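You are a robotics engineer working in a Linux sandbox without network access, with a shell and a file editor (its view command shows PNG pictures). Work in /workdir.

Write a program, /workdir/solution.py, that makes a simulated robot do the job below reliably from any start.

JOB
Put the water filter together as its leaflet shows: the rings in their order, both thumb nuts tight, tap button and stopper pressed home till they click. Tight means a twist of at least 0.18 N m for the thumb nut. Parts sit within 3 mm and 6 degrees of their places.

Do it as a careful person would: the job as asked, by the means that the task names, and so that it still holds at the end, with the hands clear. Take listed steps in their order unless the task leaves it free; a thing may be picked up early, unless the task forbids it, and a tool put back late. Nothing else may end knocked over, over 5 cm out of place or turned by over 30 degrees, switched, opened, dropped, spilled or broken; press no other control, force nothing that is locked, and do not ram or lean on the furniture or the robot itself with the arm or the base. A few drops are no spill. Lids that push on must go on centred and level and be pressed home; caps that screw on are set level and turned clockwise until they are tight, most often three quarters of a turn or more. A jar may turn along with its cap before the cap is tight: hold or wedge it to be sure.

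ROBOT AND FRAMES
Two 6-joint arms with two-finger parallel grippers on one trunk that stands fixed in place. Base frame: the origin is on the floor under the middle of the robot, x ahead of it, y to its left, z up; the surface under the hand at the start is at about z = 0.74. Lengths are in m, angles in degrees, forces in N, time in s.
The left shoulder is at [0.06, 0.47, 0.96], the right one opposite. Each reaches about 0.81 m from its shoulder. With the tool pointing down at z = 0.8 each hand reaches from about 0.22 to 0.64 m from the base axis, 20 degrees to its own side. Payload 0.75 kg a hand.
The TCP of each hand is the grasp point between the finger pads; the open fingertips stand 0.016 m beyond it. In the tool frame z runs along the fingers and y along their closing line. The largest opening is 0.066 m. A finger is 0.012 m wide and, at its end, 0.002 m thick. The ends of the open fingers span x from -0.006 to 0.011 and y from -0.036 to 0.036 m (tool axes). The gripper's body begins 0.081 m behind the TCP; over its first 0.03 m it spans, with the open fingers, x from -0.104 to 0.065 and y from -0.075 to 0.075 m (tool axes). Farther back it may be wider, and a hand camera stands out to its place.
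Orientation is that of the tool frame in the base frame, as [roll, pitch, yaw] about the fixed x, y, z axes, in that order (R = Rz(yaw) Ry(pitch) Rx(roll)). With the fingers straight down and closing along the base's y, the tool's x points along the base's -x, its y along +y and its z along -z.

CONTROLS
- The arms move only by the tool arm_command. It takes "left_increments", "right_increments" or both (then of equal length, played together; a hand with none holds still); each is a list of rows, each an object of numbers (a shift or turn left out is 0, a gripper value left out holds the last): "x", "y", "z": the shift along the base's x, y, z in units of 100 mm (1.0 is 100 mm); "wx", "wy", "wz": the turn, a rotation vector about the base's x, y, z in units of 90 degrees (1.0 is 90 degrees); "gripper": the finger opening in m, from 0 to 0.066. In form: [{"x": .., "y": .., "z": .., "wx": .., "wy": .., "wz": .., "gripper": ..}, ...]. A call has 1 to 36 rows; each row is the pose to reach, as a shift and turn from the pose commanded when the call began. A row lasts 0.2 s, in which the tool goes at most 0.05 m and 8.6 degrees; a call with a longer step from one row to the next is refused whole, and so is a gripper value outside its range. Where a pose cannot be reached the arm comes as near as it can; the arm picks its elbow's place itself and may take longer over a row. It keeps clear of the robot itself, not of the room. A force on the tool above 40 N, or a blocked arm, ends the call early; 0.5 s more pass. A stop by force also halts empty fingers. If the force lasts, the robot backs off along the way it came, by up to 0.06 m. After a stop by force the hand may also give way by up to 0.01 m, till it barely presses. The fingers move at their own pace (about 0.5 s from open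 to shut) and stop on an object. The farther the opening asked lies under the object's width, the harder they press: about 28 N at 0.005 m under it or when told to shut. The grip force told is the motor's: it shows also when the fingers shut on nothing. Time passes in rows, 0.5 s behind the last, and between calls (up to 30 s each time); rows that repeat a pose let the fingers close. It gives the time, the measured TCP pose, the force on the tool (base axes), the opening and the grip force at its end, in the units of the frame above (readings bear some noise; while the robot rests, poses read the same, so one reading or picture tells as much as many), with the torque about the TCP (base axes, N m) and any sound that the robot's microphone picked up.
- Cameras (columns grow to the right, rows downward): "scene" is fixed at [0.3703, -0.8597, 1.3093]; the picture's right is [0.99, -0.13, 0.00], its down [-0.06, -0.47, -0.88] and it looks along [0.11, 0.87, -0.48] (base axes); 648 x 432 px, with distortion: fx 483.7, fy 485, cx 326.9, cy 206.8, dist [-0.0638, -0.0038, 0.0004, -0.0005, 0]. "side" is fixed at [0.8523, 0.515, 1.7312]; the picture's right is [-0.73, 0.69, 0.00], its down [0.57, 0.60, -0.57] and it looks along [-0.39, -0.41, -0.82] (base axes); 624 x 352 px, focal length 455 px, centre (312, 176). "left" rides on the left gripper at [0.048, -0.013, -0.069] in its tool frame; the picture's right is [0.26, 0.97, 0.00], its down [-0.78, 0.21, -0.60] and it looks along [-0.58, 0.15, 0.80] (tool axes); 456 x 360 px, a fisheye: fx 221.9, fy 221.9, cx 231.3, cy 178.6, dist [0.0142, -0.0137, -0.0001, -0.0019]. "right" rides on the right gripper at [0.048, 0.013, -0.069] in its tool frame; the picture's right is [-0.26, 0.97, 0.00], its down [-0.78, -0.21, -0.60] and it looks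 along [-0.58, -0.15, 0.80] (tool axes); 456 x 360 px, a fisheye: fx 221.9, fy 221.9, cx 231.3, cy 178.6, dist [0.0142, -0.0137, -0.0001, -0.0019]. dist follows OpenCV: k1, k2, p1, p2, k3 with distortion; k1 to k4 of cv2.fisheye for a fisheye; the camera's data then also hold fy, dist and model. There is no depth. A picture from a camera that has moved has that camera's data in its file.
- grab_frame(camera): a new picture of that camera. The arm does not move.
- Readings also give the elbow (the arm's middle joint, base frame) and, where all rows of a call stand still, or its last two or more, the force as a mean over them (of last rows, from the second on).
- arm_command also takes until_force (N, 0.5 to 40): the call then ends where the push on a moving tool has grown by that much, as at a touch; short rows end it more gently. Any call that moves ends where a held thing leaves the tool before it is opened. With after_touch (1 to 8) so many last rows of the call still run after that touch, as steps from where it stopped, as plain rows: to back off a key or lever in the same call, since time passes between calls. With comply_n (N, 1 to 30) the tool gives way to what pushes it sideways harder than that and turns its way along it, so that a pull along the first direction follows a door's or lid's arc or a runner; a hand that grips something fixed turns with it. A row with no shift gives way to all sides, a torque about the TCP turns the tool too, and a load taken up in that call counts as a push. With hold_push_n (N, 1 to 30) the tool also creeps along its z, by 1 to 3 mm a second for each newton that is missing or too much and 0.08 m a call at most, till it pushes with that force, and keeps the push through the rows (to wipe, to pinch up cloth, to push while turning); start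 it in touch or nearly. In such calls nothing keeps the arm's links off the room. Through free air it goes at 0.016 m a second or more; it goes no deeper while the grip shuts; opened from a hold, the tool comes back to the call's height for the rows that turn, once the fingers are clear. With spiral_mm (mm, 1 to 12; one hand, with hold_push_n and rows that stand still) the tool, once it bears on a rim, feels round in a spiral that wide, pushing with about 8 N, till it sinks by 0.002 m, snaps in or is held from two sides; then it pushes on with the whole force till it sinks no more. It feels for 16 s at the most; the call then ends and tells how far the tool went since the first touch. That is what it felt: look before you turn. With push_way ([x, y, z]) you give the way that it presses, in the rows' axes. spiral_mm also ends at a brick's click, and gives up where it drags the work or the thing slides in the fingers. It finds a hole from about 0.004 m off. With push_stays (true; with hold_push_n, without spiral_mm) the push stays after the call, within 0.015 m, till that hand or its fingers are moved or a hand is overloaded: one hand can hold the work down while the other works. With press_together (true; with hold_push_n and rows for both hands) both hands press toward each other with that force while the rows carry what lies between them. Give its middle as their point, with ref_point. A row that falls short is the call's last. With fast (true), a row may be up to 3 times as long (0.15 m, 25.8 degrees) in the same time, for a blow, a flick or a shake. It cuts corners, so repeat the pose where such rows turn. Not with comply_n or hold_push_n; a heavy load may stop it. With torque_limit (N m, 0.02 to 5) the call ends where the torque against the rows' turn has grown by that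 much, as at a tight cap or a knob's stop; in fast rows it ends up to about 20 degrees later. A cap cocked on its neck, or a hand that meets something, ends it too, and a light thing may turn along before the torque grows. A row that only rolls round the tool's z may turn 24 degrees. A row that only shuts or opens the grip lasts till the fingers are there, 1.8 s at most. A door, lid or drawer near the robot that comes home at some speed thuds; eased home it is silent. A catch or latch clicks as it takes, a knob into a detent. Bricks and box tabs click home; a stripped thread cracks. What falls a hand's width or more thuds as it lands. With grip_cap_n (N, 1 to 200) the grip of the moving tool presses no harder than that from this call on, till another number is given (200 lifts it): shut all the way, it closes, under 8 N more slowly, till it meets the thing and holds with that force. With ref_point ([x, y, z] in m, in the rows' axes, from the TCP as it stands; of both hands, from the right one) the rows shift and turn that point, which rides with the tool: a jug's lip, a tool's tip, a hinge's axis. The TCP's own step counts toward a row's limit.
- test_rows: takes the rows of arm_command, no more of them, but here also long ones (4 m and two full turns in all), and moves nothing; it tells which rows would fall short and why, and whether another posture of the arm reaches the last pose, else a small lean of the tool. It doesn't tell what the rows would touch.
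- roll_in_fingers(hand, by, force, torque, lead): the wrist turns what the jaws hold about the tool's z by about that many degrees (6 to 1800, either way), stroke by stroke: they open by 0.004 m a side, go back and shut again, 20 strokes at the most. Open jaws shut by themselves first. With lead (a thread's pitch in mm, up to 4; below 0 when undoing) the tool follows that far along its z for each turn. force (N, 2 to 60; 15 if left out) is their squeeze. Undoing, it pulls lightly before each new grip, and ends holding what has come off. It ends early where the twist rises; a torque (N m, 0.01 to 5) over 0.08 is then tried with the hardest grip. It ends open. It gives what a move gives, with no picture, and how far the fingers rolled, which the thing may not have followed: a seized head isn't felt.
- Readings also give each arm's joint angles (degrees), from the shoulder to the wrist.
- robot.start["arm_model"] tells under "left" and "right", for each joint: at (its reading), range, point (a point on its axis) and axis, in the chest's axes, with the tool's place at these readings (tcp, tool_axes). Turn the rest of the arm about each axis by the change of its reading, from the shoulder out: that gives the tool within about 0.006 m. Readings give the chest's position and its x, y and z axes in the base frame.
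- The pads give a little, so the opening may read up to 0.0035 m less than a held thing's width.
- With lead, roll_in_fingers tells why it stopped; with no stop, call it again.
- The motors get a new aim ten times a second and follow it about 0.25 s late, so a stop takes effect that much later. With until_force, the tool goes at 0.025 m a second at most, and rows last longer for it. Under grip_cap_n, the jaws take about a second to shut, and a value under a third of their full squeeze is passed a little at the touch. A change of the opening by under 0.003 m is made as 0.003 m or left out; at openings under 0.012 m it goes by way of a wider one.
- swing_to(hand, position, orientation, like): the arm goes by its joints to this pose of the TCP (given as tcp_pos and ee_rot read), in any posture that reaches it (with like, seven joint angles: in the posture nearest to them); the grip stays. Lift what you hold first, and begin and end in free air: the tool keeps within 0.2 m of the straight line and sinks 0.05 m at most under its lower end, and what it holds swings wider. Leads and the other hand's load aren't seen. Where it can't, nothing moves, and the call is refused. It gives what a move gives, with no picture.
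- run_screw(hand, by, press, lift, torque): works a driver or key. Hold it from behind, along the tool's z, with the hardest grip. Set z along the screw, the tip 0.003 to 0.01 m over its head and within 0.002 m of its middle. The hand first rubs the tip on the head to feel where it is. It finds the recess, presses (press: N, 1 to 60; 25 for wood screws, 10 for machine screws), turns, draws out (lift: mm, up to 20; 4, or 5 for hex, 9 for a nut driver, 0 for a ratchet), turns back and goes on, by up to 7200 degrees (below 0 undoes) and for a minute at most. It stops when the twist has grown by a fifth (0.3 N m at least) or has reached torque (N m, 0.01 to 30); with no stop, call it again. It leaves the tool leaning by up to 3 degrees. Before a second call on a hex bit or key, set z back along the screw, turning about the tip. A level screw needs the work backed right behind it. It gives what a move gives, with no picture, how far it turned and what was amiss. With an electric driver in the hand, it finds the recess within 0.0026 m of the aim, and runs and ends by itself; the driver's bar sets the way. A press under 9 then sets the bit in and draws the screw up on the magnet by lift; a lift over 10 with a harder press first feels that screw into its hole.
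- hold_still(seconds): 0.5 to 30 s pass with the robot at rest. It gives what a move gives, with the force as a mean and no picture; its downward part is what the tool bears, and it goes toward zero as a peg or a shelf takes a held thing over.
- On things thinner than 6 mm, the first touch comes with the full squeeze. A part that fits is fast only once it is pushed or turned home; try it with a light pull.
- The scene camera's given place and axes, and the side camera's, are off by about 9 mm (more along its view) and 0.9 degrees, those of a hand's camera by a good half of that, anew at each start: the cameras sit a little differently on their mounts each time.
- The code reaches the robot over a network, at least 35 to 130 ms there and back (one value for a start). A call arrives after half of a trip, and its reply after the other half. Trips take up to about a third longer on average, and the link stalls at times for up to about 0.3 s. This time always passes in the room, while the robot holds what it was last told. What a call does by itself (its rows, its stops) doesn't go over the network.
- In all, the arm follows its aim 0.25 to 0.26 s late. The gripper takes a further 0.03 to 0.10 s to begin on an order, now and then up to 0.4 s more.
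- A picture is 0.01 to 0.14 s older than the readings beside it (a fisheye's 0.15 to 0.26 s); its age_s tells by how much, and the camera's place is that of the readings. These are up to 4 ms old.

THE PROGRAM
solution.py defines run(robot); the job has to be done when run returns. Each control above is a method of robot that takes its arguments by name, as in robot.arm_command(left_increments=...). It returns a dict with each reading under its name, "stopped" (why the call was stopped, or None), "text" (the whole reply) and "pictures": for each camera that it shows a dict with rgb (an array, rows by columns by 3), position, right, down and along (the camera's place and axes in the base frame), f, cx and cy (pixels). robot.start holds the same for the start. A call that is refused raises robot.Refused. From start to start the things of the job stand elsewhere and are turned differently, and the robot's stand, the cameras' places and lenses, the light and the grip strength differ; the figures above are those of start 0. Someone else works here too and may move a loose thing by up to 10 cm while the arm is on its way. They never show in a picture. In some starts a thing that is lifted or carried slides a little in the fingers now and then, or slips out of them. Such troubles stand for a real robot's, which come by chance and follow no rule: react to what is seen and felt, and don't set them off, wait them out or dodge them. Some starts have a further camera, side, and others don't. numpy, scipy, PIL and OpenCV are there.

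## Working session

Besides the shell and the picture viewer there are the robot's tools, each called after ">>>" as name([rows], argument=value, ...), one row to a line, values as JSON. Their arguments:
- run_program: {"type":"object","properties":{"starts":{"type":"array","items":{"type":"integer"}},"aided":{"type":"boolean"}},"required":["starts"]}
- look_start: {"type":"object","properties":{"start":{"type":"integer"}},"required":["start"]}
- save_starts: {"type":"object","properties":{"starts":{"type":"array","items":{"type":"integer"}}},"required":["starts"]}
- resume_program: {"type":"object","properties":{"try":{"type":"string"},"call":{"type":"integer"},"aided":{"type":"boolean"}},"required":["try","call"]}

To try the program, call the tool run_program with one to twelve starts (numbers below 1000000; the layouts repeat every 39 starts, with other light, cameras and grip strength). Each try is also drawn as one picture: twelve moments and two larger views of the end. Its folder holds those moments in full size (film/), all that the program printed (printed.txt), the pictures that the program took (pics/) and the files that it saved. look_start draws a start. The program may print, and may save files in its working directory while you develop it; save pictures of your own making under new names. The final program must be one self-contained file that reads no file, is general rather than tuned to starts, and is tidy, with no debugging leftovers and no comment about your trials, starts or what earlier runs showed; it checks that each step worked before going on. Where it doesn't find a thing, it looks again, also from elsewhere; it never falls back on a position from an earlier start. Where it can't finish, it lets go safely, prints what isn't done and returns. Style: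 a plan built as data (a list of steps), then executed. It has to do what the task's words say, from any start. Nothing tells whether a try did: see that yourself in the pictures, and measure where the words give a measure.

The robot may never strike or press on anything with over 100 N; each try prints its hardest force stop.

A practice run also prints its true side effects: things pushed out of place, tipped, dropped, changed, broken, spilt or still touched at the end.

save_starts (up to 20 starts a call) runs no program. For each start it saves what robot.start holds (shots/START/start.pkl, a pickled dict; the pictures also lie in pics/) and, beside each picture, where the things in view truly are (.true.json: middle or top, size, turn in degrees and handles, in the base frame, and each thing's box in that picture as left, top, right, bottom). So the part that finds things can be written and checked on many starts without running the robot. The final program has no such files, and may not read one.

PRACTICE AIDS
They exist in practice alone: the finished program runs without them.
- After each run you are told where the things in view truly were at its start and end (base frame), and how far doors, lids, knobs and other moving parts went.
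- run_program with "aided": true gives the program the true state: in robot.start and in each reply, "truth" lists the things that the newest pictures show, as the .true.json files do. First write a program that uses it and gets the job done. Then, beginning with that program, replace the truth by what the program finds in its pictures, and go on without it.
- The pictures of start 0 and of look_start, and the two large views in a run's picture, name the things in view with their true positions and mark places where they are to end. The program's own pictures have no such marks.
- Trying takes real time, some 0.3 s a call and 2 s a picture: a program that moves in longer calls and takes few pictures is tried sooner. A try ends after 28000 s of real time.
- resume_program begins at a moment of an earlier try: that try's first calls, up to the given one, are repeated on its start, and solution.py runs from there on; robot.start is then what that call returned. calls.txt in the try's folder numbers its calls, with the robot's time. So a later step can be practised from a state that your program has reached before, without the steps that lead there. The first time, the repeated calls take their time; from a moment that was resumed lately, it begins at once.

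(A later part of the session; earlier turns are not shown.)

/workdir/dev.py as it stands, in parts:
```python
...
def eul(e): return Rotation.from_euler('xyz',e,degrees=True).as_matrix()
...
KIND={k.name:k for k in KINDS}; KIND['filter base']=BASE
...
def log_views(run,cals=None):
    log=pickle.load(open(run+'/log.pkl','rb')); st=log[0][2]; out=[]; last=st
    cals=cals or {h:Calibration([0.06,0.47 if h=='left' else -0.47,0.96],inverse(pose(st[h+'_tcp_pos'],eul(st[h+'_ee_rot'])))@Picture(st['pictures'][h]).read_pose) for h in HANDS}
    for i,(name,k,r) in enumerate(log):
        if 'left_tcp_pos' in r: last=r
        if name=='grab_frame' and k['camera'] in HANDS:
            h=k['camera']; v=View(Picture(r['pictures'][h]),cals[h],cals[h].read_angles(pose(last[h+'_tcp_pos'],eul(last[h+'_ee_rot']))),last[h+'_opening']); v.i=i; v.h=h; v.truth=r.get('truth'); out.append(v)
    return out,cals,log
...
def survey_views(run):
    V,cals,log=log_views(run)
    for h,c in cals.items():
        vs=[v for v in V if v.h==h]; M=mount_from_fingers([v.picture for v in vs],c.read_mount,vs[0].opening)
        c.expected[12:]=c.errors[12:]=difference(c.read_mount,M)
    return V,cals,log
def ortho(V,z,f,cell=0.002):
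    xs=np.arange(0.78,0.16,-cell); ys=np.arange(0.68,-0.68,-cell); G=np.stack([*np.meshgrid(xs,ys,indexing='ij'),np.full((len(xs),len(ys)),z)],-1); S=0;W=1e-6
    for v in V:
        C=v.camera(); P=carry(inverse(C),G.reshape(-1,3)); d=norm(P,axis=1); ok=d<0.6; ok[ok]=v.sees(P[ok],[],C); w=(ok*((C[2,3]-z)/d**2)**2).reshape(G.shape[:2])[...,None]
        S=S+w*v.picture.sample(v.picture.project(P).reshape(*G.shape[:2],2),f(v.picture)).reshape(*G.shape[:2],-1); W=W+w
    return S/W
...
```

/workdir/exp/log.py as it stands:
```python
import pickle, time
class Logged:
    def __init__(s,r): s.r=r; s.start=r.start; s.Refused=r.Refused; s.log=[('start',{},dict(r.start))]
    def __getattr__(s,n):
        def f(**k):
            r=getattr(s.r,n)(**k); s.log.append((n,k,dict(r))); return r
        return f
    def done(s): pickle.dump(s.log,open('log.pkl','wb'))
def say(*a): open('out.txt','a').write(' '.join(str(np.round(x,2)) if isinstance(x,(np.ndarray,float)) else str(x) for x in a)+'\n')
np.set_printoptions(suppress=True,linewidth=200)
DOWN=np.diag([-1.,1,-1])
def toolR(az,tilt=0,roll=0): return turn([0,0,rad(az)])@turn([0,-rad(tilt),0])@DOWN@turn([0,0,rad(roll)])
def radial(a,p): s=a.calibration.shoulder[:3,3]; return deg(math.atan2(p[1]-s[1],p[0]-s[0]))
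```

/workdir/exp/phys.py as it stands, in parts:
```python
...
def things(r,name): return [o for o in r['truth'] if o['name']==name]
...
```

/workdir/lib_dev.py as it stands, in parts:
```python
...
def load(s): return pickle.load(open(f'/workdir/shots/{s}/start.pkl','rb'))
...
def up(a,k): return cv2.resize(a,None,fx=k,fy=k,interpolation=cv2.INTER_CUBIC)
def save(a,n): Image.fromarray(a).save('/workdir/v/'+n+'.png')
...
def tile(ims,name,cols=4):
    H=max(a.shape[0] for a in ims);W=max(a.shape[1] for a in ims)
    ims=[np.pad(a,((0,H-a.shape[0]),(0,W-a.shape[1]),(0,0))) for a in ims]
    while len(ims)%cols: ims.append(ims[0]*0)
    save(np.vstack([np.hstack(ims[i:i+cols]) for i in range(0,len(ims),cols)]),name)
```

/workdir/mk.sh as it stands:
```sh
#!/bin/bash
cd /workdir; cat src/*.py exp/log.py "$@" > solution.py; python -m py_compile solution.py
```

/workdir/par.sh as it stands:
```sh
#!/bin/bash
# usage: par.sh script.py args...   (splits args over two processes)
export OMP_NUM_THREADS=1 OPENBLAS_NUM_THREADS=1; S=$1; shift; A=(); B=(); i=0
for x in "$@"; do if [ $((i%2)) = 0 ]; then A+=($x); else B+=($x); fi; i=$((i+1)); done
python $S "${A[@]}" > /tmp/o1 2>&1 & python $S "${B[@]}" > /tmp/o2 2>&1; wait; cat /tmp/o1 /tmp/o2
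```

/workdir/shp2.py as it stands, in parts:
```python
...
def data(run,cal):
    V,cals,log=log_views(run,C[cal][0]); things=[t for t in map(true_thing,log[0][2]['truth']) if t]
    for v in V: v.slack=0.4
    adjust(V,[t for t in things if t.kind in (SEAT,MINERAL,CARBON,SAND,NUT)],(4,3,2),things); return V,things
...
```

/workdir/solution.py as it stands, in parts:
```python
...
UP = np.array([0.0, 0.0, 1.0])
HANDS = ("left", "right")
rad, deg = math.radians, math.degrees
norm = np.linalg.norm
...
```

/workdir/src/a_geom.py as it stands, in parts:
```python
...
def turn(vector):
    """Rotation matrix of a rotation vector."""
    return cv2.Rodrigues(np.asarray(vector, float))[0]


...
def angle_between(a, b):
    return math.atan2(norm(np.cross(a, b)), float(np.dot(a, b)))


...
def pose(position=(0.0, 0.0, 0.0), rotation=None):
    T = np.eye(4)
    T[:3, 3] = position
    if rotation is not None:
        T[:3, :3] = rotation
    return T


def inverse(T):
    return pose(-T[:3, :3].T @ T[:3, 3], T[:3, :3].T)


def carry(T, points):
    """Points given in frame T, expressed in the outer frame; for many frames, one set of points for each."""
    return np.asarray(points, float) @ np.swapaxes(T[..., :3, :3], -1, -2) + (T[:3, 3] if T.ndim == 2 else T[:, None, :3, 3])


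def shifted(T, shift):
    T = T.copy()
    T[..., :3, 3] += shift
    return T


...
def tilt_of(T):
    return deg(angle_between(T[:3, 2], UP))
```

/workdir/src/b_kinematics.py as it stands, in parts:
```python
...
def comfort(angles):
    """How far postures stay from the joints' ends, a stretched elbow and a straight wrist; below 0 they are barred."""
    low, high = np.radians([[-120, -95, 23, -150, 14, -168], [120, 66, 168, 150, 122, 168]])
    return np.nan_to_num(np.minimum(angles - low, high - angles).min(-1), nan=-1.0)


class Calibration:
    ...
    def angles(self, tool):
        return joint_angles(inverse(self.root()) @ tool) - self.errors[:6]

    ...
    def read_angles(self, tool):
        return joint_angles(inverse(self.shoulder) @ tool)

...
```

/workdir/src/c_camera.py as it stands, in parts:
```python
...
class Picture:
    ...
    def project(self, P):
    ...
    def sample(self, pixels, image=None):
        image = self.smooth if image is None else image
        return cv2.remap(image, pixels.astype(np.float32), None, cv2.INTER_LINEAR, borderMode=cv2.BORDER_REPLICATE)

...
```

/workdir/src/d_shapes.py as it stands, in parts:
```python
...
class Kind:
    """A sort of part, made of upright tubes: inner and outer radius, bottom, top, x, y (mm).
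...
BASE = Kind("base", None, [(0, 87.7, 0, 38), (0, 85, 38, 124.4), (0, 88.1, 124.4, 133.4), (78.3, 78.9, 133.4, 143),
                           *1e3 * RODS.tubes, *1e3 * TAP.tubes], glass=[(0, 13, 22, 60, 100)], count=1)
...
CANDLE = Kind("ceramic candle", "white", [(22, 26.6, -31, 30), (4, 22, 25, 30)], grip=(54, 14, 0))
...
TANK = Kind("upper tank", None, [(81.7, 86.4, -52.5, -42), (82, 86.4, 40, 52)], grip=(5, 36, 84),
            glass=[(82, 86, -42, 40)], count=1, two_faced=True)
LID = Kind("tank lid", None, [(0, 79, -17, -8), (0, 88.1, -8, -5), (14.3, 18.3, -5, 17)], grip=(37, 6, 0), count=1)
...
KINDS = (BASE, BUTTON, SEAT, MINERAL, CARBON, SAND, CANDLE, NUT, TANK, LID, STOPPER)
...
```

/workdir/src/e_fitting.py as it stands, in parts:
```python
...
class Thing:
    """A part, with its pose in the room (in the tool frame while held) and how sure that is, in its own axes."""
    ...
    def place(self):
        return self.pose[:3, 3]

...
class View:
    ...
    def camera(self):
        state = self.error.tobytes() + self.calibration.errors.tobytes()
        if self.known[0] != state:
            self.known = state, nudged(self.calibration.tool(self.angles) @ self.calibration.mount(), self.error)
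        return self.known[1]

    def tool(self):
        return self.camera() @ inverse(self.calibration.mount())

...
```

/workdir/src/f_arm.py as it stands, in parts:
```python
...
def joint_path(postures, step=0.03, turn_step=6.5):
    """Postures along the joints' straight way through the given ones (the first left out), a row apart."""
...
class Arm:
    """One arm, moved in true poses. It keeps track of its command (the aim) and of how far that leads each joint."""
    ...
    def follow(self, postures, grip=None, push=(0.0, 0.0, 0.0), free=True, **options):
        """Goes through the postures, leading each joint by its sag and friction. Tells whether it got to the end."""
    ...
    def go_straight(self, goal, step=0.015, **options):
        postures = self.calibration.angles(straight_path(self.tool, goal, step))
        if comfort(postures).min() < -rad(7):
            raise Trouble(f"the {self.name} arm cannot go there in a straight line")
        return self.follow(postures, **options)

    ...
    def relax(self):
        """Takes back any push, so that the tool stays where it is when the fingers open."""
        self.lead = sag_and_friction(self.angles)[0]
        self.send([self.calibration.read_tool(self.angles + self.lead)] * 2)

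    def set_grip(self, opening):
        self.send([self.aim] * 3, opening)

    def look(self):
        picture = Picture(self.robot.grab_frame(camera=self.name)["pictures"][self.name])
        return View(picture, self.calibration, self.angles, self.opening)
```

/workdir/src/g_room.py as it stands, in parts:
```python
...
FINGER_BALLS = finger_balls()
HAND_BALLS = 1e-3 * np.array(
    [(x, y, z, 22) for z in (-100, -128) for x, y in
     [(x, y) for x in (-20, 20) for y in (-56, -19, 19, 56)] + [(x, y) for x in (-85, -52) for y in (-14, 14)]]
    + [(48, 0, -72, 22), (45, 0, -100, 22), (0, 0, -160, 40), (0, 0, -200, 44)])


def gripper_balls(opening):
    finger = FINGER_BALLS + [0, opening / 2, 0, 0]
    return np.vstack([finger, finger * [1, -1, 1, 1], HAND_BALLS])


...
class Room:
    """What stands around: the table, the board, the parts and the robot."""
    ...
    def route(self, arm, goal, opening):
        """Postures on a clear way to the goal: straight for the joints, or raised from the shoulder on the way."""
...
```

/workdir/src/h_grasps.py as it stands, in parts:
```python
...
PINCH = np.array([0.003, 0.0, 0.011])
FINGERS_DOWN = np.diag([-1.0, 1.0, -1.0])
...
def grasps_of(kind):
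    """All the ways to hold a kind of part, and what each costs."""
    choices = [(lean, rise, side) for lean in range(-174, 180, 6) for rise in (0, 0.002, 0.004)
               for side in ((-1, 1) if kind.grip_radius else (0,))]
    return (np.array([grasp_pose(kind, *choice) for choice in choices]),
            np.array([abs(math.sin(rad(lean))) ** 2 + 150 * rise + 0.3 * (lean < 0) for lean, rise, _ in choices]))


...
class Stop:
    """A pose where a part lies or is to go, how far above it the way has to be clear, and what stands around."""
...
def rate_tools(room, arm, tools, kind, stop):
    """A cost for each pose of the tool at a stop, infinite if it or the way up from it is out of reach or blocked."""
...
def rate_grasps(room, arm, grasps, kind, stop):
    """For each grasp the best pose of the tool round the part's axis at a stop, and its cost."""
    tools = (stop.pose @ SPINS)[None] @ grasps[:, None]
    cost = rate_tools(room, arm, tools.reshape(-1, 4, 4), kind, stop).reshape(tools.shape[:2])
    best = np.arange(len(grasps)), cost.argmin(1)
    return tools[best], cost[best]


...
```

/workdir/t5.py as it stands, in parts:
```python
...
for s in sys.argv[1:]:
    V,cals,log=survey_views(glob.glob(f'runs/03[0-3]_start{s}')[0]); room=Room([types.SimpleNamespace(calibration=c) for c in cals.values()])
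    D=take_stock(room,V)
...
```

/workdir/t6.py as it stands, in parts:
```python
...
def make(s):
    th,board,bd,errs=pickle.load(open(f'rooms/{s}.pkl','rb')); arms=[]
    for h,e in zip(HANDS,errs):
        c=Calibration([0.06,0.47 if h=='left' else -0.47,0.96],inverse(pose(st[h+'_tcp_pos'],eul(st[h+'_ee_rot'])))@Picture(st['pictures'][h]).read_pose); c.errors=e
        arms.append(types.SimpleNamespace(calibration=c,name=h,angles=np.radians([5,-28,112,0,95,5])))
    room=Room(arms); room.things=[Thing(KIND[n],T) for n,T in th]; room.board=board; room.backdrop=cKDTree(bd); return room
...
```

```bash
cd /workdir; cat > t7.py <<'E'
from t6 import *
ims=[]
for s in sys.argv[1:]:
    V,cals,log=survey_views(glob.glob(f'runs/03[0-3]_start{s}')[0]); room=make(s)
    for c,a in zip(cals.values(),room.arms): c.errors=a.calibration.errors
    a=ortho(V,0.745,lambda p:p.smooth).clip(0,255).astype(np.uint8).copy()
    px=lambda p:(int((0.68-p[1])/0.002),int((0.78-p[0])/0.002))
    for p in room.backdrop.data[::3]: cv2.circle(a,px(p),0,(255,0,255))
    for t in room.things: cv2.circle(a,px(t.place),int(t.kind.radius/0.002),(0,255,0))
    cv2.putText(a,s,(5,18),0,0.6,(255,0,255),2); ims.append(a)
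tile(ims,'rooms',2)
E
python t7.py 5 29 1 24 17 13 35 22
```

```text
(no output)
```

View /workdir/v/rooms.png

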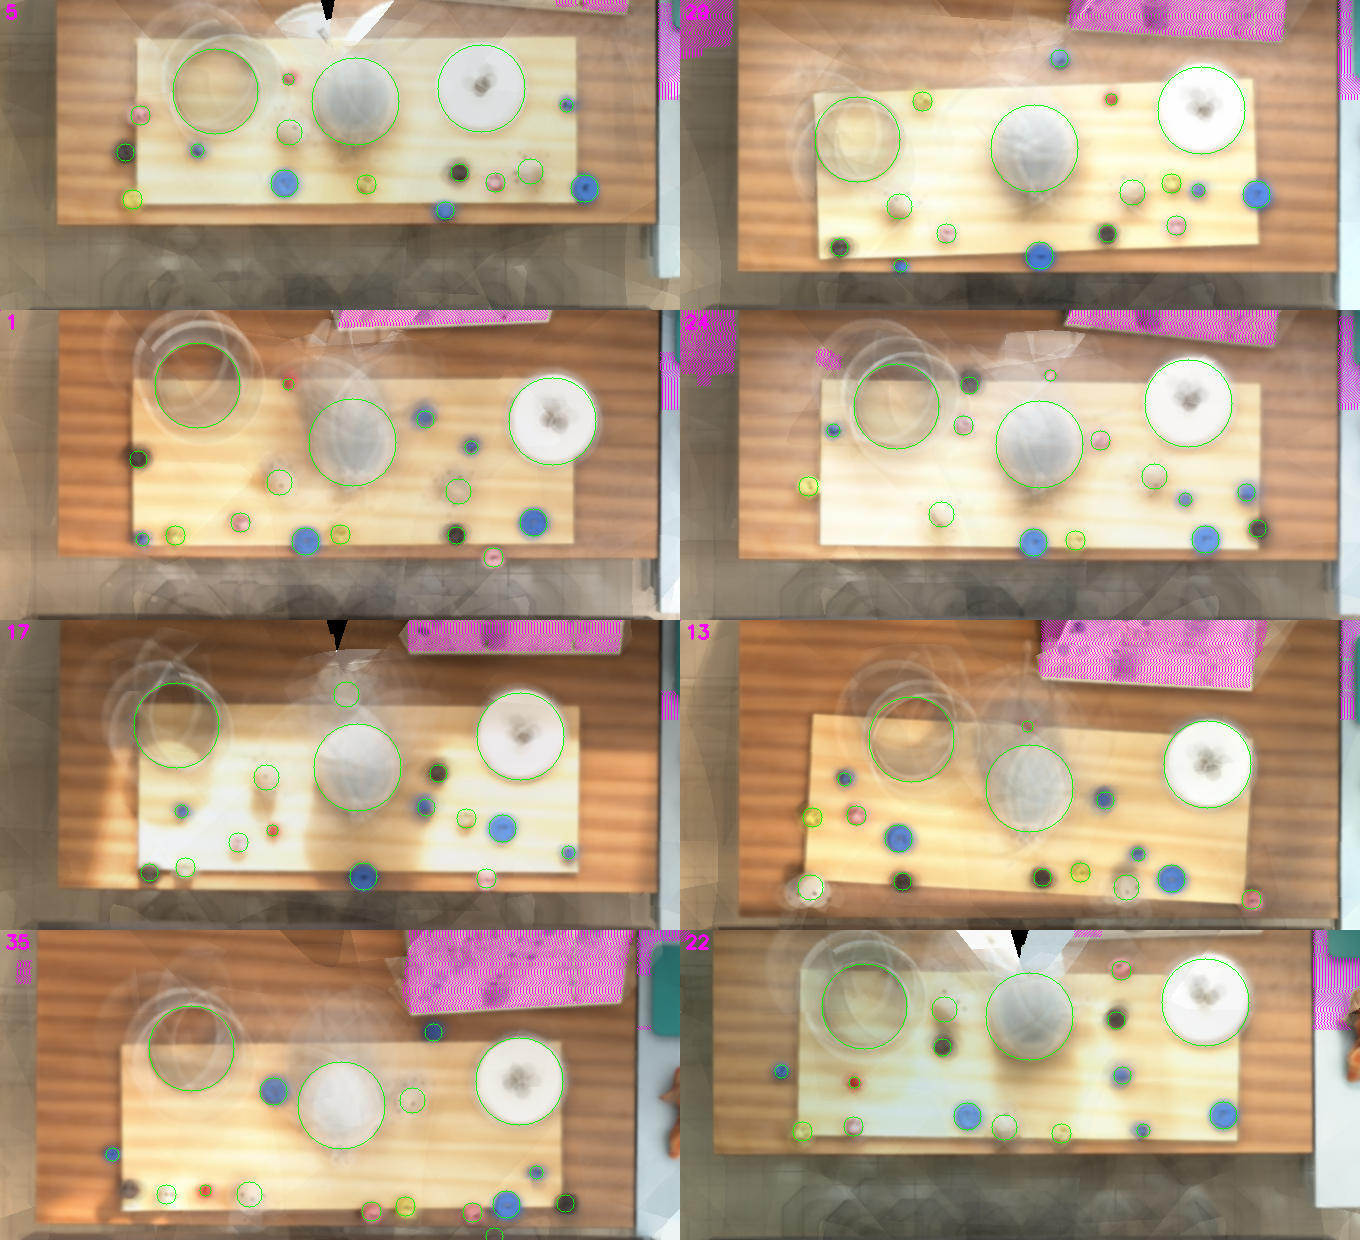

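```bash
cd /workdir; cat > t8.py <<'E'
from t6 import *
C={'5':'tap button','29':'filler stopper','12':'tap button','1':'tap button','24':'tap button','24b':'carbon ring','17':'ceramic candle','26':'filler stopper','37':'tap button','6':'filler stopper','13':'tap button','11':'tap button'}
for s in sys.argv[1:]:
    room=make(s.rstrip('b')); k=KIND[C[s]]; t=max([x for x in room.things if x.kind is k],key=lambda x:x.place[0]); G,gc=grasps_of(k); bd=room.backdrop; out=[]
    for tag in ('all','-backdrop','-tank/lid','-base','-all'):
        room.backdrop=None if tag in('-backdrop','-all') else bd
        others=[x for x in room.things if x is not t and not(tag=='-tank/lid' and x.kind in(TANK,LID)) and not(tag=='-base' and x.kind is BASE) and tag!='-all']
        r=[]
        for a in room.arms:
            T,c=rate_grasps(room,a,G,k,Stop(t.pose,0.045,others)); ok=np.isfinite(c)
            if ok.any(): L=[deg(angle_between(x[:3,2],-UP)) for x in T[ok]]; r.append(f'{a.name[0]}{ok.sum()}:{min(L):.0f}-{max(L):.0f}')
        out.append(tag+' '+' '.join(r))
    print(s,C[s],t.place.round(3).tolist(),f'{tilt_of(t.pose):.0f}',room.things[0].place[:2].round(3).tolist(),' | '.join(out),flush=True)
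E
time ./par.sh t8.py 5 29 12 1 24 24b 17 26 37 6 13 11
```

```text
5 tap button [0.622, 0.103, 0.761] 0 [0.578, -0.031] all  | -backdrop  | -tank/lid l27:24-54 | -base  | -all l28:24-54
12 tap button [0.625, -0.037, 0.754] 94 [0.479, -0.004] all  | -backdrop  | -tank/lid  | -base  | -all 
24 tap button [0.649, -0.061, 0.749] 0 [0.511, -0.039] all  | -backdrop  | -tank/lid  | -base  | -all 
17 ceramic candle [0.631, -0.014, 0.776] 17 [0.484, -0.035] all  | -backdrop  | -tank/lid  | -base r24:46-68 | -all r24:46-68
37 tap button [0.631, -0.029, 0.752] 85 [0.485, -0.111] all  | -backdrop  | -tank/lid  | -base  | -all 
13 tap button [0.567, -0.015, 0.76] 7 [0.443, -0.018] all  | -backdrop  | -tank/lid  | -base l12:36-49 r31:26-54 | -all l18:36-54 r31:26-54
29 filler stopper [0.662, -0.079, 0.752] 180 [0.482, -0.029] all  | -backdrop  | -tank/lid  | -base  | -all 
1 tap button [0.63, 0.103, 0.761] 0 [0.516, -0.024] all  | -backdrop  | -tank/lid l24:30-54 | -base l23:30-54 | -all l24:30-54
24b carbon ring [0.63, 0.102, 0.761] 0 [0.511, -0.039] all  | -backdrop  | -tank/lid l23:30-54 | -base  | -all l23:30-54
26 filler stopper [0.669, -0.129, 0.752] 180 [0.48, -0.071] all  | -backdrop r2:42-42 | -tank/lid  | -base r4:36-42 | -all r6:36-42
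6 filler stopper [0.677, -0.082, 0.752] 180 [0.479, -0.102] all  | -backdrop  | -tank/lid  | -base  | -all 
11 tap button [0.668, 0.163, 0.752] 87 [0.519, 0.004] all  | -backdrop  | -tank/lid l10:29-35 | -base  | -all l21:29-45
real	0m2.053s
user	0m3.699s
sys	0m0.249s
```

```bash
cd /workdir; python - <<'E'
from dev import *
st=load(0); print(st['arm_model']['left']); print(st['arm_model']['right']['range'])
a=np.array(Image.open('start0/pics/000_scene.png').convert('RGB')); save(up(st['pictures']['scene']['rgb'][:300,100:520].astype(np.uint8),3),'sc')
E
```

```text
{'at': [49.25, 1.23, 0.0, 81.76, 0.1, 98.17, 49.15], 'range': [[-175.0, 175.0], [-104.0, 70.0], [0.0, 0.0], [2.0, 178.0], [-175.0, 175.0], [-105.0, 126.0], [-175.0, 175.0]], 'point': [[0.06, 0.47, -0.048], [0.06, 0.47, 0.0], [0.06, 0.47, 0.0], [0.1031, 0.42, 0.2986], [0.2326, 0.2696, 0.3231], [0.2974, 0.1944, 0.3353], [0.2959, 0.1959, 0.2306]], 'axis': [[0.0, 0.0, -1.0], [0.7576, 0.6527, 0.0], [0.0, 0.0, 0.0], [0.7576, 0.6527, 0.0], [-0.6478, 0.7519, -0.1221], [0.7577, 0.6525, -0.0018], [0.0145, -0.0141, 0.9998]], 'slides': [False, False, False, False, False, False, False], 'tcp': [0.2946, 0.1972, 0.1356], 'tool_axes': [[-0.9999, 0.0012, 0.0137], [0.0014, 0.9999, 0.0141], [-0.0137, 0.0141, -0.9998]]}
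[[-175.0, 175.0], [-104.0, 70.0], [0.0, 0.0], [2.0, 178.0], [-175.0, 175.0], [-105.0, 126.0], [-175.0, 175.0]]
```

View /workdir/v/sc.png

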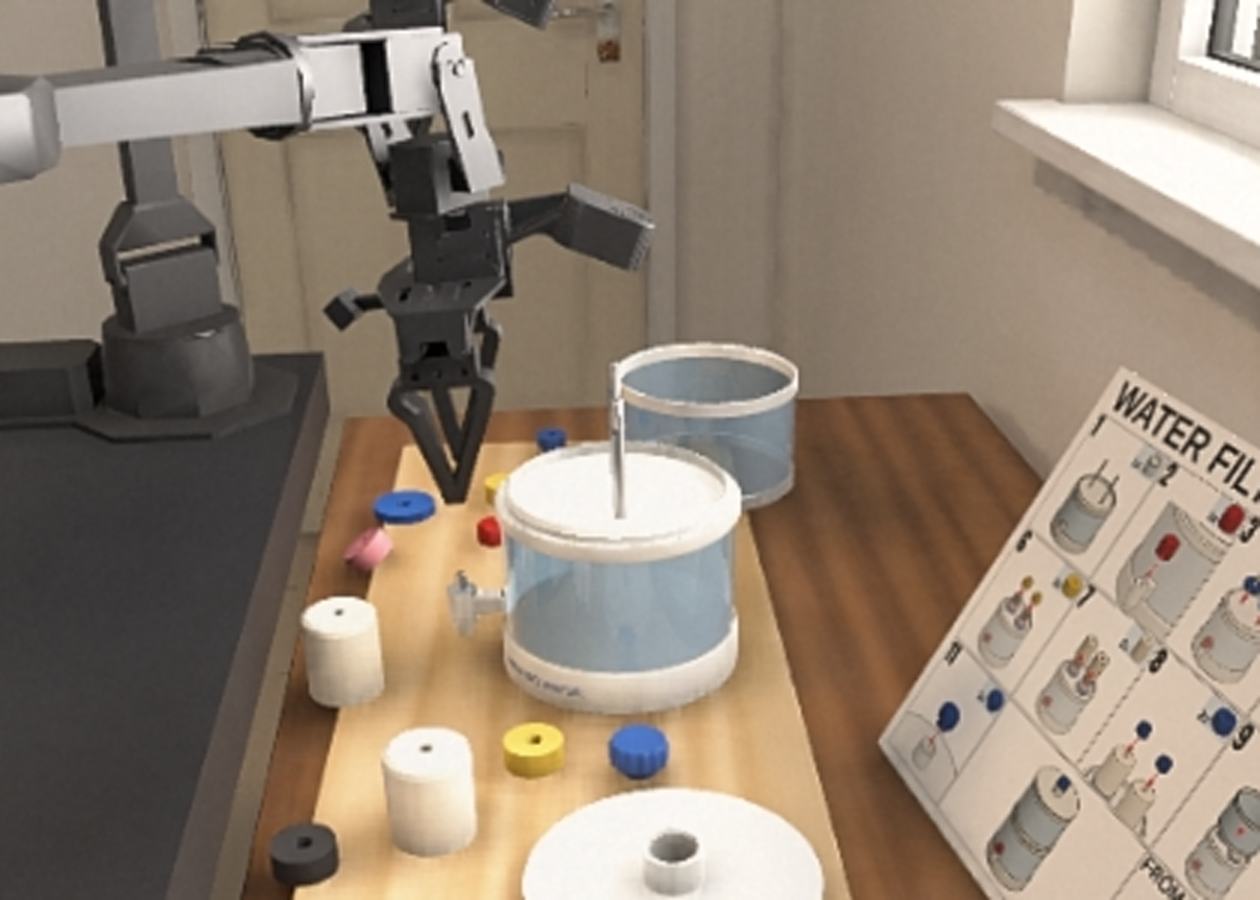

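```bash
cd /workdir; cat > exp/e24.py <<'E'
import json
REST=np.radians([5,-28,112,0,95,5])
def run(robot):
    robot=Logged(robot); L,R=arms=[Arm(robot,h) for h in HANDS]; room=Room(arms)
    for a in arms: a.calibration.errors=np.array(json.load(open('/workdir/cals.json'))['runs/005_start0'][a.name])
    try:
        go=lambda a,T,g=None: a.follow(joint_path([a.angles,a.calibration.angles(T)]),grip=g)
        go(L,pose([0.30,0.13,1.07],toolR(-80,55)))
        for g in (0.066,0.035):
            for az in (-45,0,45,90,135,180):
                go(R,pose([0.33,-0.07,1.02],toolR(az)),g); R.set_grip(g); L.look()
            robot.grab_frame(camera='scene')
    finally: robot.done()
E
./mk.sh exp/e24.py
```

```text
(no output)
```

>>> run_program(starts=[0], aided=true)

```text
start 0: the program ran to its end; ended at 58 s after 40 calls; force stops 0; side effects: none; picture: runs/032_start0/film.png
truly, at the start (base frame, m): filter base middle [0.417, 0.096, 0.861], turned -93.0 degrees; rubber seat middle [0.262, 0.379, 0.756], turned 15.0 degrees; mineral ring middle [0.235, 0.287, 0.759], turned 17.0 degrees; upper tank middle [0.547, 0.428, 0.804], turned -121.0 degrees; carbon ring middle [0.443, 0.241, 0.761], turned -71.0 degrees; ceramic candle middle [0.234, 0.073, 0.783], turned 157.0 degrees; rubber seat middle [0.271, -0.223, 0.756], turned -120.0 degrees; mineral ring middle [0.453, -0.323, 0.761], turned -106.0 degrees; carbon ring middle [0.224, -0.136, 0.761], turned 73.0 degrees; sand ring middle [0.356, 0.396, 0.761], turned 104.0 degrees; sand ring middle [0.366, -0.04, 0.761], turned -144.0 degrees; ceramic candle middle [0.301, -0.109, 0.783], turned -176.0 degrees; tank lid middle [0.443, -0.186, 0.769], turned -93.0 degrees;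 thumb nut middle [0.403, 0.515, 0.76], turned -81.0 degrees; thumb nut middle [0.284, -0.334, 0.76], turned -125.0 degrees; filler stopper middle [0.435, -0.058, 0.764], turned -111.0 degrees
truly, at the end (base frame, m): filter base middle [0.417, 0.096, 0.861], turned -93.0 degrees; rubber seat middle [0.262, 0.379, 0.756], turned 15.0 degrees; mineral ring middle [0.235, 0.287, 0.759], turned 17.0 degrees; upper tank middle [0.547, 0.428, 0.804], turned -121.0 degrees; carbon ring middle [0.443, 0.241, 0.761], turned -71.0 degrees; ceramic candle middle [0.234, 0.073, 0.783], turned 157.0 degrees; rubber seat middle [0.271, -0.223, 0.756], turned -120.0 degrees; mineral ring middle [0.453, -0.323, 0.761], turned -106.0 degrees; carbon ring middle [0.224, -0.136, 0.761], turned 73.0 degrees; sand ring middle [0.356, 0.396, 0.761], turned 104.0 degrees; sand ring middle [0.366, -0.04, 0.761], turned -144.0 degrees; ceramic candle middle [0.301, -0.109, 0.783], turned -176.0 degrees; tank lid middle [0.443, -0.186, 0.769], turned -93.0 degrees; thumb nut middle [0.403, 0.515, 0.76], turned -81.0 degrees; thumb nut middle [0.284, -0.334, 0.76], turned -125.0 degrees; filler stopper middle [0.435, -0.058, 0.764], turned -111.0 degrees
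```

```bash
cd /workdir; cat > g1.py <<'E'
from dev import *
V,cals,log=log_views('runs/032_start0')
for h,c in cals.items(): c.errors=np.array(json.load(open('cals.json'))['runs/005_start0'][h])
ims=[]
for v in V:
    r=[x[2] for x in log[:v.i] if 'right_tcp_pos' in x[2]][-1]; c=cals['right']; T=c.tool(c.read_angles(pose(r['right_tcp_pos'],eul(r['right_ee_rot'])))); v.T=T; v.op=r['right_opening']
    k=2; a=up((255*(v.picture.rgb/255.)**0.6).astype(np.uint8),k); B=gripper_balls(v.op); P=carry(inverse(v.camera())@T,B[:,:3]); m=np.zeros(a.shape[:2],np.uint8)
    for p,b in zip(P,B):
        d=np.random.randn(200,3); d=p+b[3]*d/norm(d,axis=1,keepdims=True); cv2.fillConvexPoly(m,cv2.convexHull(((v.picture.project(d)+.5)*k).astype(np.int32)),1)
    cv2.drawContours(a,cv2.findContours(m,cv2.RETR_LIST,cv2.CHAIN_APPROX_NONE)[0],-1,(0,255,0),1); ims.append(a[:520,200:760])
if __name__=='__main__': tile([ims[i] for i in (1,2,3,7,9,10)],'grip',3)
E
python g1.py
```

```text
(no output)
```

View /workdir/v/grip.png

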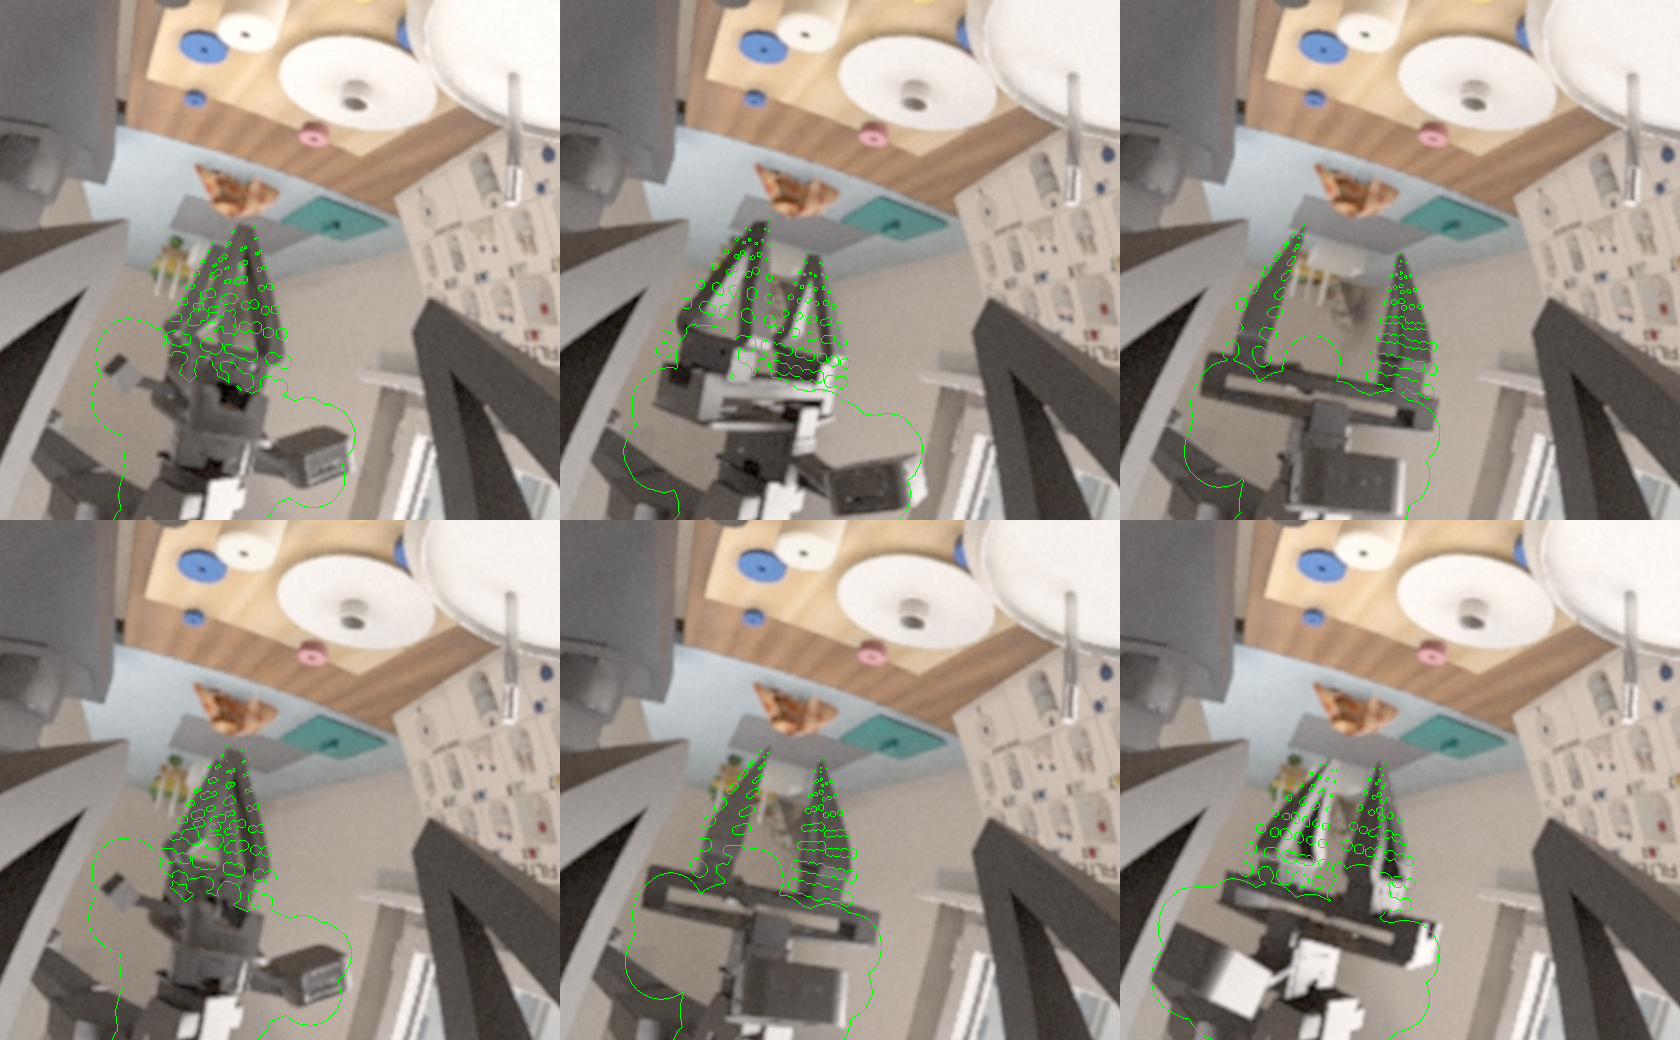

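```bash
cd /workdir; cat > g2.py <<'E'
from g1 import *
out=[]
for i,ax,off in ((1,0,0),(3,1,-0.0),(5,0,0)):
    v=V[i]; k=2.5; u=np.arange(-130,100,1/k)*1e-3; z=np.arange(-260,30,1/k)*1e-3; G=np.zeros((len(z),len(u),3)); G[...,ax]=u; G[...,2]=z[:,None]; G[...,1-ax]=off
    M=inverse(v.camera())@v.T; print('eye',inverse(M)[:3,3]*1e3)
    a=v.picture.sample(v.picture.project(carry(M,G.reshape(-1,3))).reshape(len(z),len(u),2),v.picture.rgb.astype(np.float32)); a=(255*(a/255)**0.6).astype(np.uint8).copy()
    for x in range(-120,100,20): cv2.line(a,(int((x+130)*k),0),(int((x+130)*k),999),(0,200,0),1); cv2.putText(a,str(x),(int((x+130)*k)-12,12),0,0.4,(255,0,0))
    for y in range(-240,30,20): cv2.line(a,(0,int((y+260)*k)),(999,int((y+260)*k)),(0,200,0),1); cv2.putText(a,str(y),(0,int((y+260)*k)),0,0.4,(255,0,0))
    out.append(a)
tile(out,'grip',3)
E
python g2.py
```

```text
eye [ 58.39 275.7  -54.67]
eye [-277.39   57.93  -53.72]
eye [ -55.12 -277.69  -53.9 ]
```

View /workdir/v/grip.png

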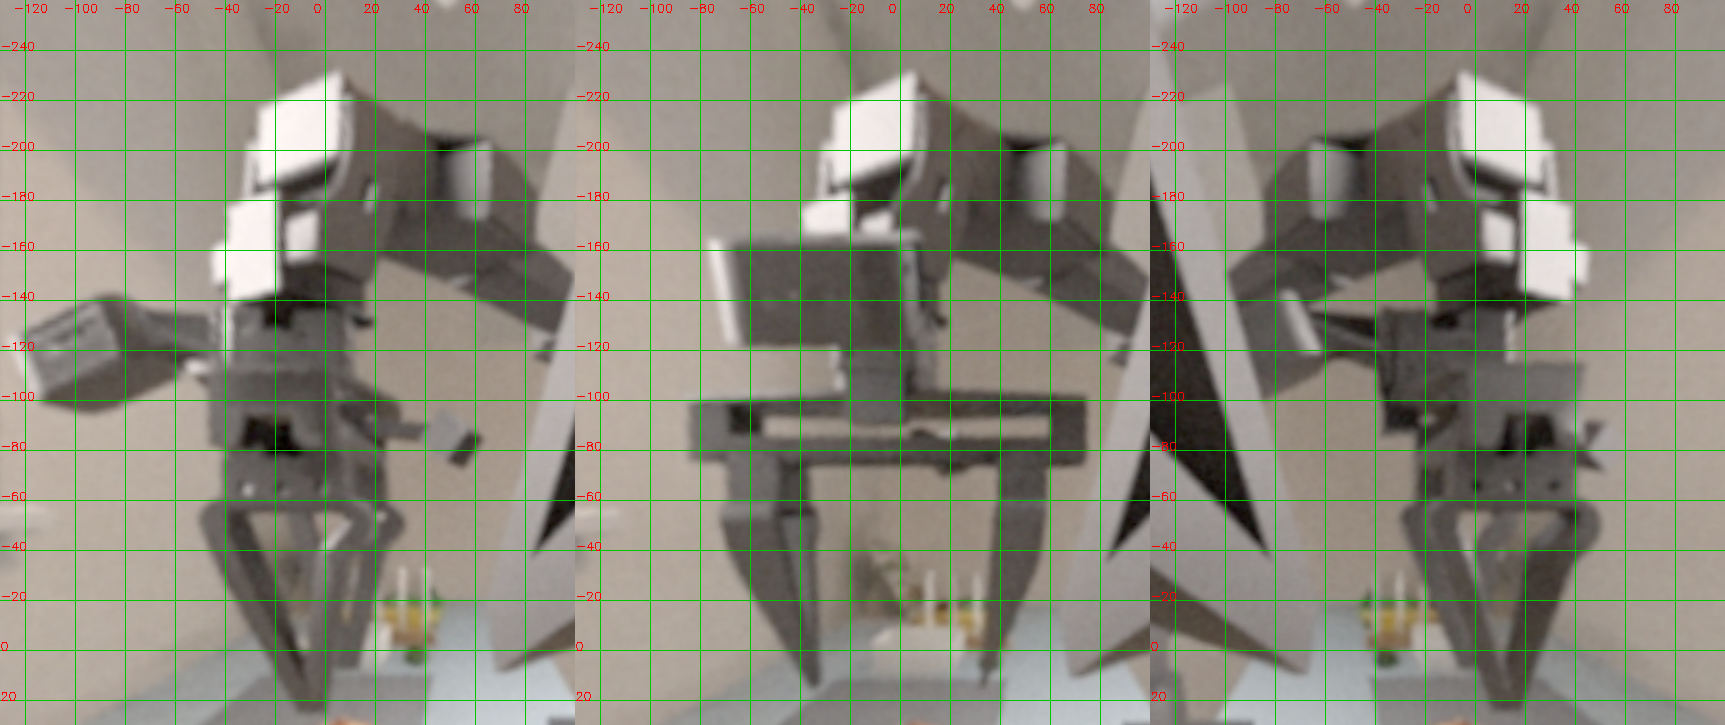

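```bash
cd /workdir; python - <<'E'
p='src/g_room.py'; s=open(p).read()
a=s.index("HAND_BALLS = "); b=s.index("def gripper_balls")
s=s[:a]+'''HAND_BALLS = 1e-3 * np.array(
    [(x, y, z, 4) for x in (-20, 20) for y in (-73, -45, 45, 73) for z in (-80, -98)]
    + [(0, y, -92, 16) for y in (-58, -30, 0, 30, 58)]
    + [(x, y, z, size) for y in (-9, 9) for x, z, size in ((51, -79, 14), (32, -92, 13), (-92, -119, 24))]
    + [(-55, 0, -122, 18), (0, 0, -120, 31), (0, 0, -160, 37), (0, 0, -200, 40)])


'''+s[b:]
open(p,'w').write(s)
p='src/b_kinematics.py'; s=open(p).read()
s=s.replace("[[-120, -95, 23, -150, 14, -168], [120, 66, 168, 150, 122, 168]]","[[-120, -95, 21, -150, 14, -168], [120, 69.5, 168, 150, 122, 168]]")
open(p,'w').write(s)
E
cat >> t8.py <<'E'
    room.backdrop=bd; others=[x for x in room.things if x is not t]
    P=[(h,l,r) for h in range(0,360,8) for l in range(-50,70,6) for r in range(-40,41,8)]
    R=np.array([turn([0,0,rad(h)])@turn([0,-rad(l),0])@turn([rad(r),0,0])@FINGERS_DOWN for h,l,r in P]); T=np.tile(np.eye(4),(len(R),1,1)); T[:,:3,:3]=R
    for rise in (0.001,0.005):
      T[:,:3,3]=t.place+(rise+(0.014 if k is CANDLE else 0))*UP-R@PINCH; r=[]
      for a in room.arms:
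        c=rate_tools(room,a,T,k,Stop(t.pose,0.045,others)); ok=np.flatnonzero(np.isfinite(c))
        if len(ok): i=min(ok,key=lambda i:(abs(T[i,2,1]),c[i])); r.append(f'{a.name[0]}{len(ok)} {P[i]} c{c[i]:.1f} skew {deg(math.asin(T[i,:3,1]@t.axis)):.0f}')
      print('     free',rise,r)
E
time ./par.sh t8.py 5 29 12 1 24 24b 17 26 37 6 13 11
```

```text
5 tap button [0.622, 0.103, 0.761] 0 [0.578, -0.031] all  | -backdrop  | -tank/lid l35:24-60 | -base  | -all l35:24-60
     free 0.001 []
     free 0.005 ['l2 (96, -14, -16) c4.4 skew -16']
12 tap button [0.625, -0.037, 0.754] 94 [0.479, -0.004] all  | -backdrop  | -tank/lid  | -base  | -all 
     free 0.001 []
     free 0.005 []
24 tap button [0.649, -0.061, 0.749] 0 [0.511, -0.039] all  | -backdrop  | -tank/lid  | -base r2:48-54 | -all r2:48-54
     free 0.001 []
     free 0.005 []
17 ceramic candle [0.631, -0.014, 0.776] 17 [0.484, -0.035] all  | -backdrop  | -tank/lid  | -base l18:51-69 r24:46-68 | -all l18:51-69 r24:46-68
     free 0.001 []
     free 0.005 []
37 tap button [0.631, -0.029, 0.752] 85 [0.485, -0.111] all  | -backdrop  | -tank/lid  | -base  | -all 
     free 0.001 []
     free 0.005 []
13 tap button [0.567, -0.015, 0.76] 7 [0.443, -0.018] all  | -backdrop  | -tank/lid  | -base l18:31-56 r35:26-59 | -all l24:31-60 r35:26-59
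     free 0.001 []
     free 0.005 []
29 filler stopper [0.662, -0.079, 0.752] 180 [0.482, -0.029] all r2:42-48 | -backdrop r2:42-48 | -tank/lid r2:42-48 | -base r5:42-48 | -all r5:42-48
     free 0.001 ['r10 (48, 46, 0) c2.5 skew 0']
     free 0.005 ['r25 (48, 46, 0) c2.4 skew 0']
1 tap button [0.63, 0.103, 0.761] 0 [0.516, -0.024] all l3:30-30 | -backdrop l3:30-30 | -tank/lid l35:24-60 | -base l35:24-60 | -all l35:24-60
     free 0.001 ['l6 (288, 34, 8) c3.7 skew 7']
     free 0.005 ['l21 (288, 34, 8) c2.4 skew 7']
24b carbon ring [0.63, 0.102, 0.761] 0 [0.511, -0.039] all  | -backdrop  | -tank/lid l34:24-60 | -base  | -all l34:24-60
     free 0.001 []
     free 0.005 []
26 filler stopper [0.669, -0.129, 0.752] 180 [0.48, -0.071] all r4:42-42 | -backdrop r9:36-48 | -tank/lid r4:42-42 | -base r7:36-48 | -all r9:36-48
     free 0.001 ['r3 (216, -38, 0) c5.3 skew -0']
     free 0.005 ['r5 (200, -32, 0) c5.6 skew -0']
6 filler stopper [0.677, -0.082, 0.752] 180 [0.479, -0.102] all  | -backdrop  | -tank/lid  | -base r1:48-48 | -all r1:48-48
     free 0.001 []
     free 0.005 ['r2 (24, 46, 16) c4.5 skew -11']
11 tap button [0.668, 0.163, 0.752] 87 [0.519, 0.004] all l4:33-39 | -backdrop l4:33-39 | -tank/lid l15:24-39 | -base l4:33-39 | -all l29:24-51
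     free 0.001 ['l45 (344, 34, 0) c1.5 skew 17']
     free 0.005 ['l75 (336, 34, 0) c1.3 skew 25']
real	0m8.092s
user	0m14.807s
sys	0m0.707s
```

```bash
cd /workdir; cat > exp/e25.py <<'E'
REST=np.radians([5,-28,112,0,95,5])
def setup(robot,s):
    robot=Logged(robot); arms=[Arm(robot,h) for h in HANDS]; room=Room(arms); K={k.name:k for k in KINDS}
    th,room.board,bd,errs=pickle.load(open(f'/workdir/rooms/{s}.pkl','rb')); room.things=[Thing(K[n],T) for n,T in th]; room.backdrop=cKDTree(bd)
    for a,e,m in zip(arms,errs,(1,np.array([-1,1,1,-1,1,-1]))): a.calibration.errors=e; a.follow(room.route(a,REST*m,0.066))
    return robot,arms,room
def run(robot):
    robot,arms,room=setup(robot,13); base=room.things[0]
    try:
        k=Kind('t',None,[(0,11,-12,11)],grip=(22,2,0)); G,gc=grasps_of(k); P=base.pose@pose([0.1161,0,0.051]); way=base.pose[:3,0]
        R=[rate_grasps(room,a,G,k,Stop(P,0.04,room.things,True)) for a in arms]; i,j=np.unravel_index(np.argmin([r[1]+gc for r in R]),(2,len(G))); a=arms[i]; T=R[i][0][j]
        say(a.name,R[i][1][j],T[:3,:3],P[:3,3])
        a.follow(room.route(a,a.calibration.angles(shifted(T,0.045*UP)),0.034),grip=0.034); a.look(); a.go_straight(T,0.005); a.set_grip(0); say(a.opening*1e3); robot.grab_frame(camera='scene')
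        for d in (0.03,0.06,0.1):
            a.go_straight(shifted(T,d*way),0.005,free=False); r=robot.grab_frame(camera='scene'); say((a.tool-T)[:3,3]*1e3,a.reply[a.name+'_force'],[(o['centre'],o['yaw'],o['tilt']) for o in r['truth'] if o['name']=='filter base'])
        a.relax(); a.set_grip(0.034); a.go_straight(shifted(a.tool,0.06*UP)); a.look()
    finally: robot.done()
E
./mk.sh exp/e25.py; (./par.sh t6.py 22 7 > /tmp/t6.out &)
```

```text
(no output)
```

>>> run_program(starts=[13], aided=true)

```text
start 13: the program ran to its end; ended at 34 s after 17 calls; force stops 0; side effects: none; picture: runs/033_start13/film.png
truly, at the start (base frame, m): filter base middle [0.423, -0.016, 0.861], turned -93.0 degrees; rubber seat middle [0.343, 0.244, 0.756], turned -140.0 degrees; mineral ring middle [0.388, 0.328, 0.761], turned -6.0 degrees; upper tank middle [0.542, 0.218, 0.804], turned -82.0 degrees; carbon ring middle [0.257, 0.237, 0.761], turned 65.0 degrees; ceramic candle middle [0.244, 0.421, 0.778], turned 21.0 degrees; rubber seat middle [0.263, -0.301, 0.756], turned 156.0 degrees; mineral ring middle [0.223, -0.461, 0.756], turned 135.0 degrees; carbon ring middle [0.265, -0.043, 0.761], turned -33.0 degrees; sand ring middle [0.385, 0.415, 0.761], turned -9.0 degrees; sand ring middle [0.275, -0.12, 0.761], turned -93.0 degrees; ceramic candle middle [0.247, -0.21, 0.783], turned 71.0 degrees; tank lid middle [0.492, -0.373, 0.769], turned -69.0 degrees; thumb nut middle [0.461, 0.352, 0.76], turned -96.0 degrees; thumb nut middle [0.313, -0.234, 0.76], turned 54.0 degrees; filler stopper middle [0.42, -0.168, 0.764], turned 27.0 degrees
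truly, at the end (base frame, m): filter base middle [0.343, -0.013, 0.861], turned -90.0 degrees; rubber seat middle [0.343, 0.244, 0.756], turned -140.0 degrees; mineral ring middle [0.388, 0.328, 0.761], turned -6.0 degrees; upper tank middle [0.542, 0.218, 0.804], turned -82.0 degrees; carbon ring middle [0.257, 0.237, 0.761], turned 65.0 degrees; ceramic candle middle [0.244, 0.421, 0.778], turned 21.0 degrees; rubber seat middle [0.263, -0.301, 0.756], turned 156.0 degrees; mineral ring middle [0.223, -0.461, 0.756], turned 135.0 degrees; carbon ring middle [0.26, -0.044, 0.761], turned -33.0 degrees; sand ring middle [0.385, 0.415, 0.761], turned -9.0 degrees; sand ring middle [0.275, -0.12, 0.761], turned -93.0 degrees; ceramic candle middle [0.247, -0.21, 0.783], turned 71.0 degrees; tank lid middle [0.492, -0.373, 0.769], turned -69.0 degrees; thumb nut middle [0.461, 0.352, 0.76], turned -96.0 degrees; thumb nut middle [0.313, -0.234, 0.76], turned 54.0 degrees; filler stopper middle [0.42, -0.168, 0.764], turned 27.0 degrees
```

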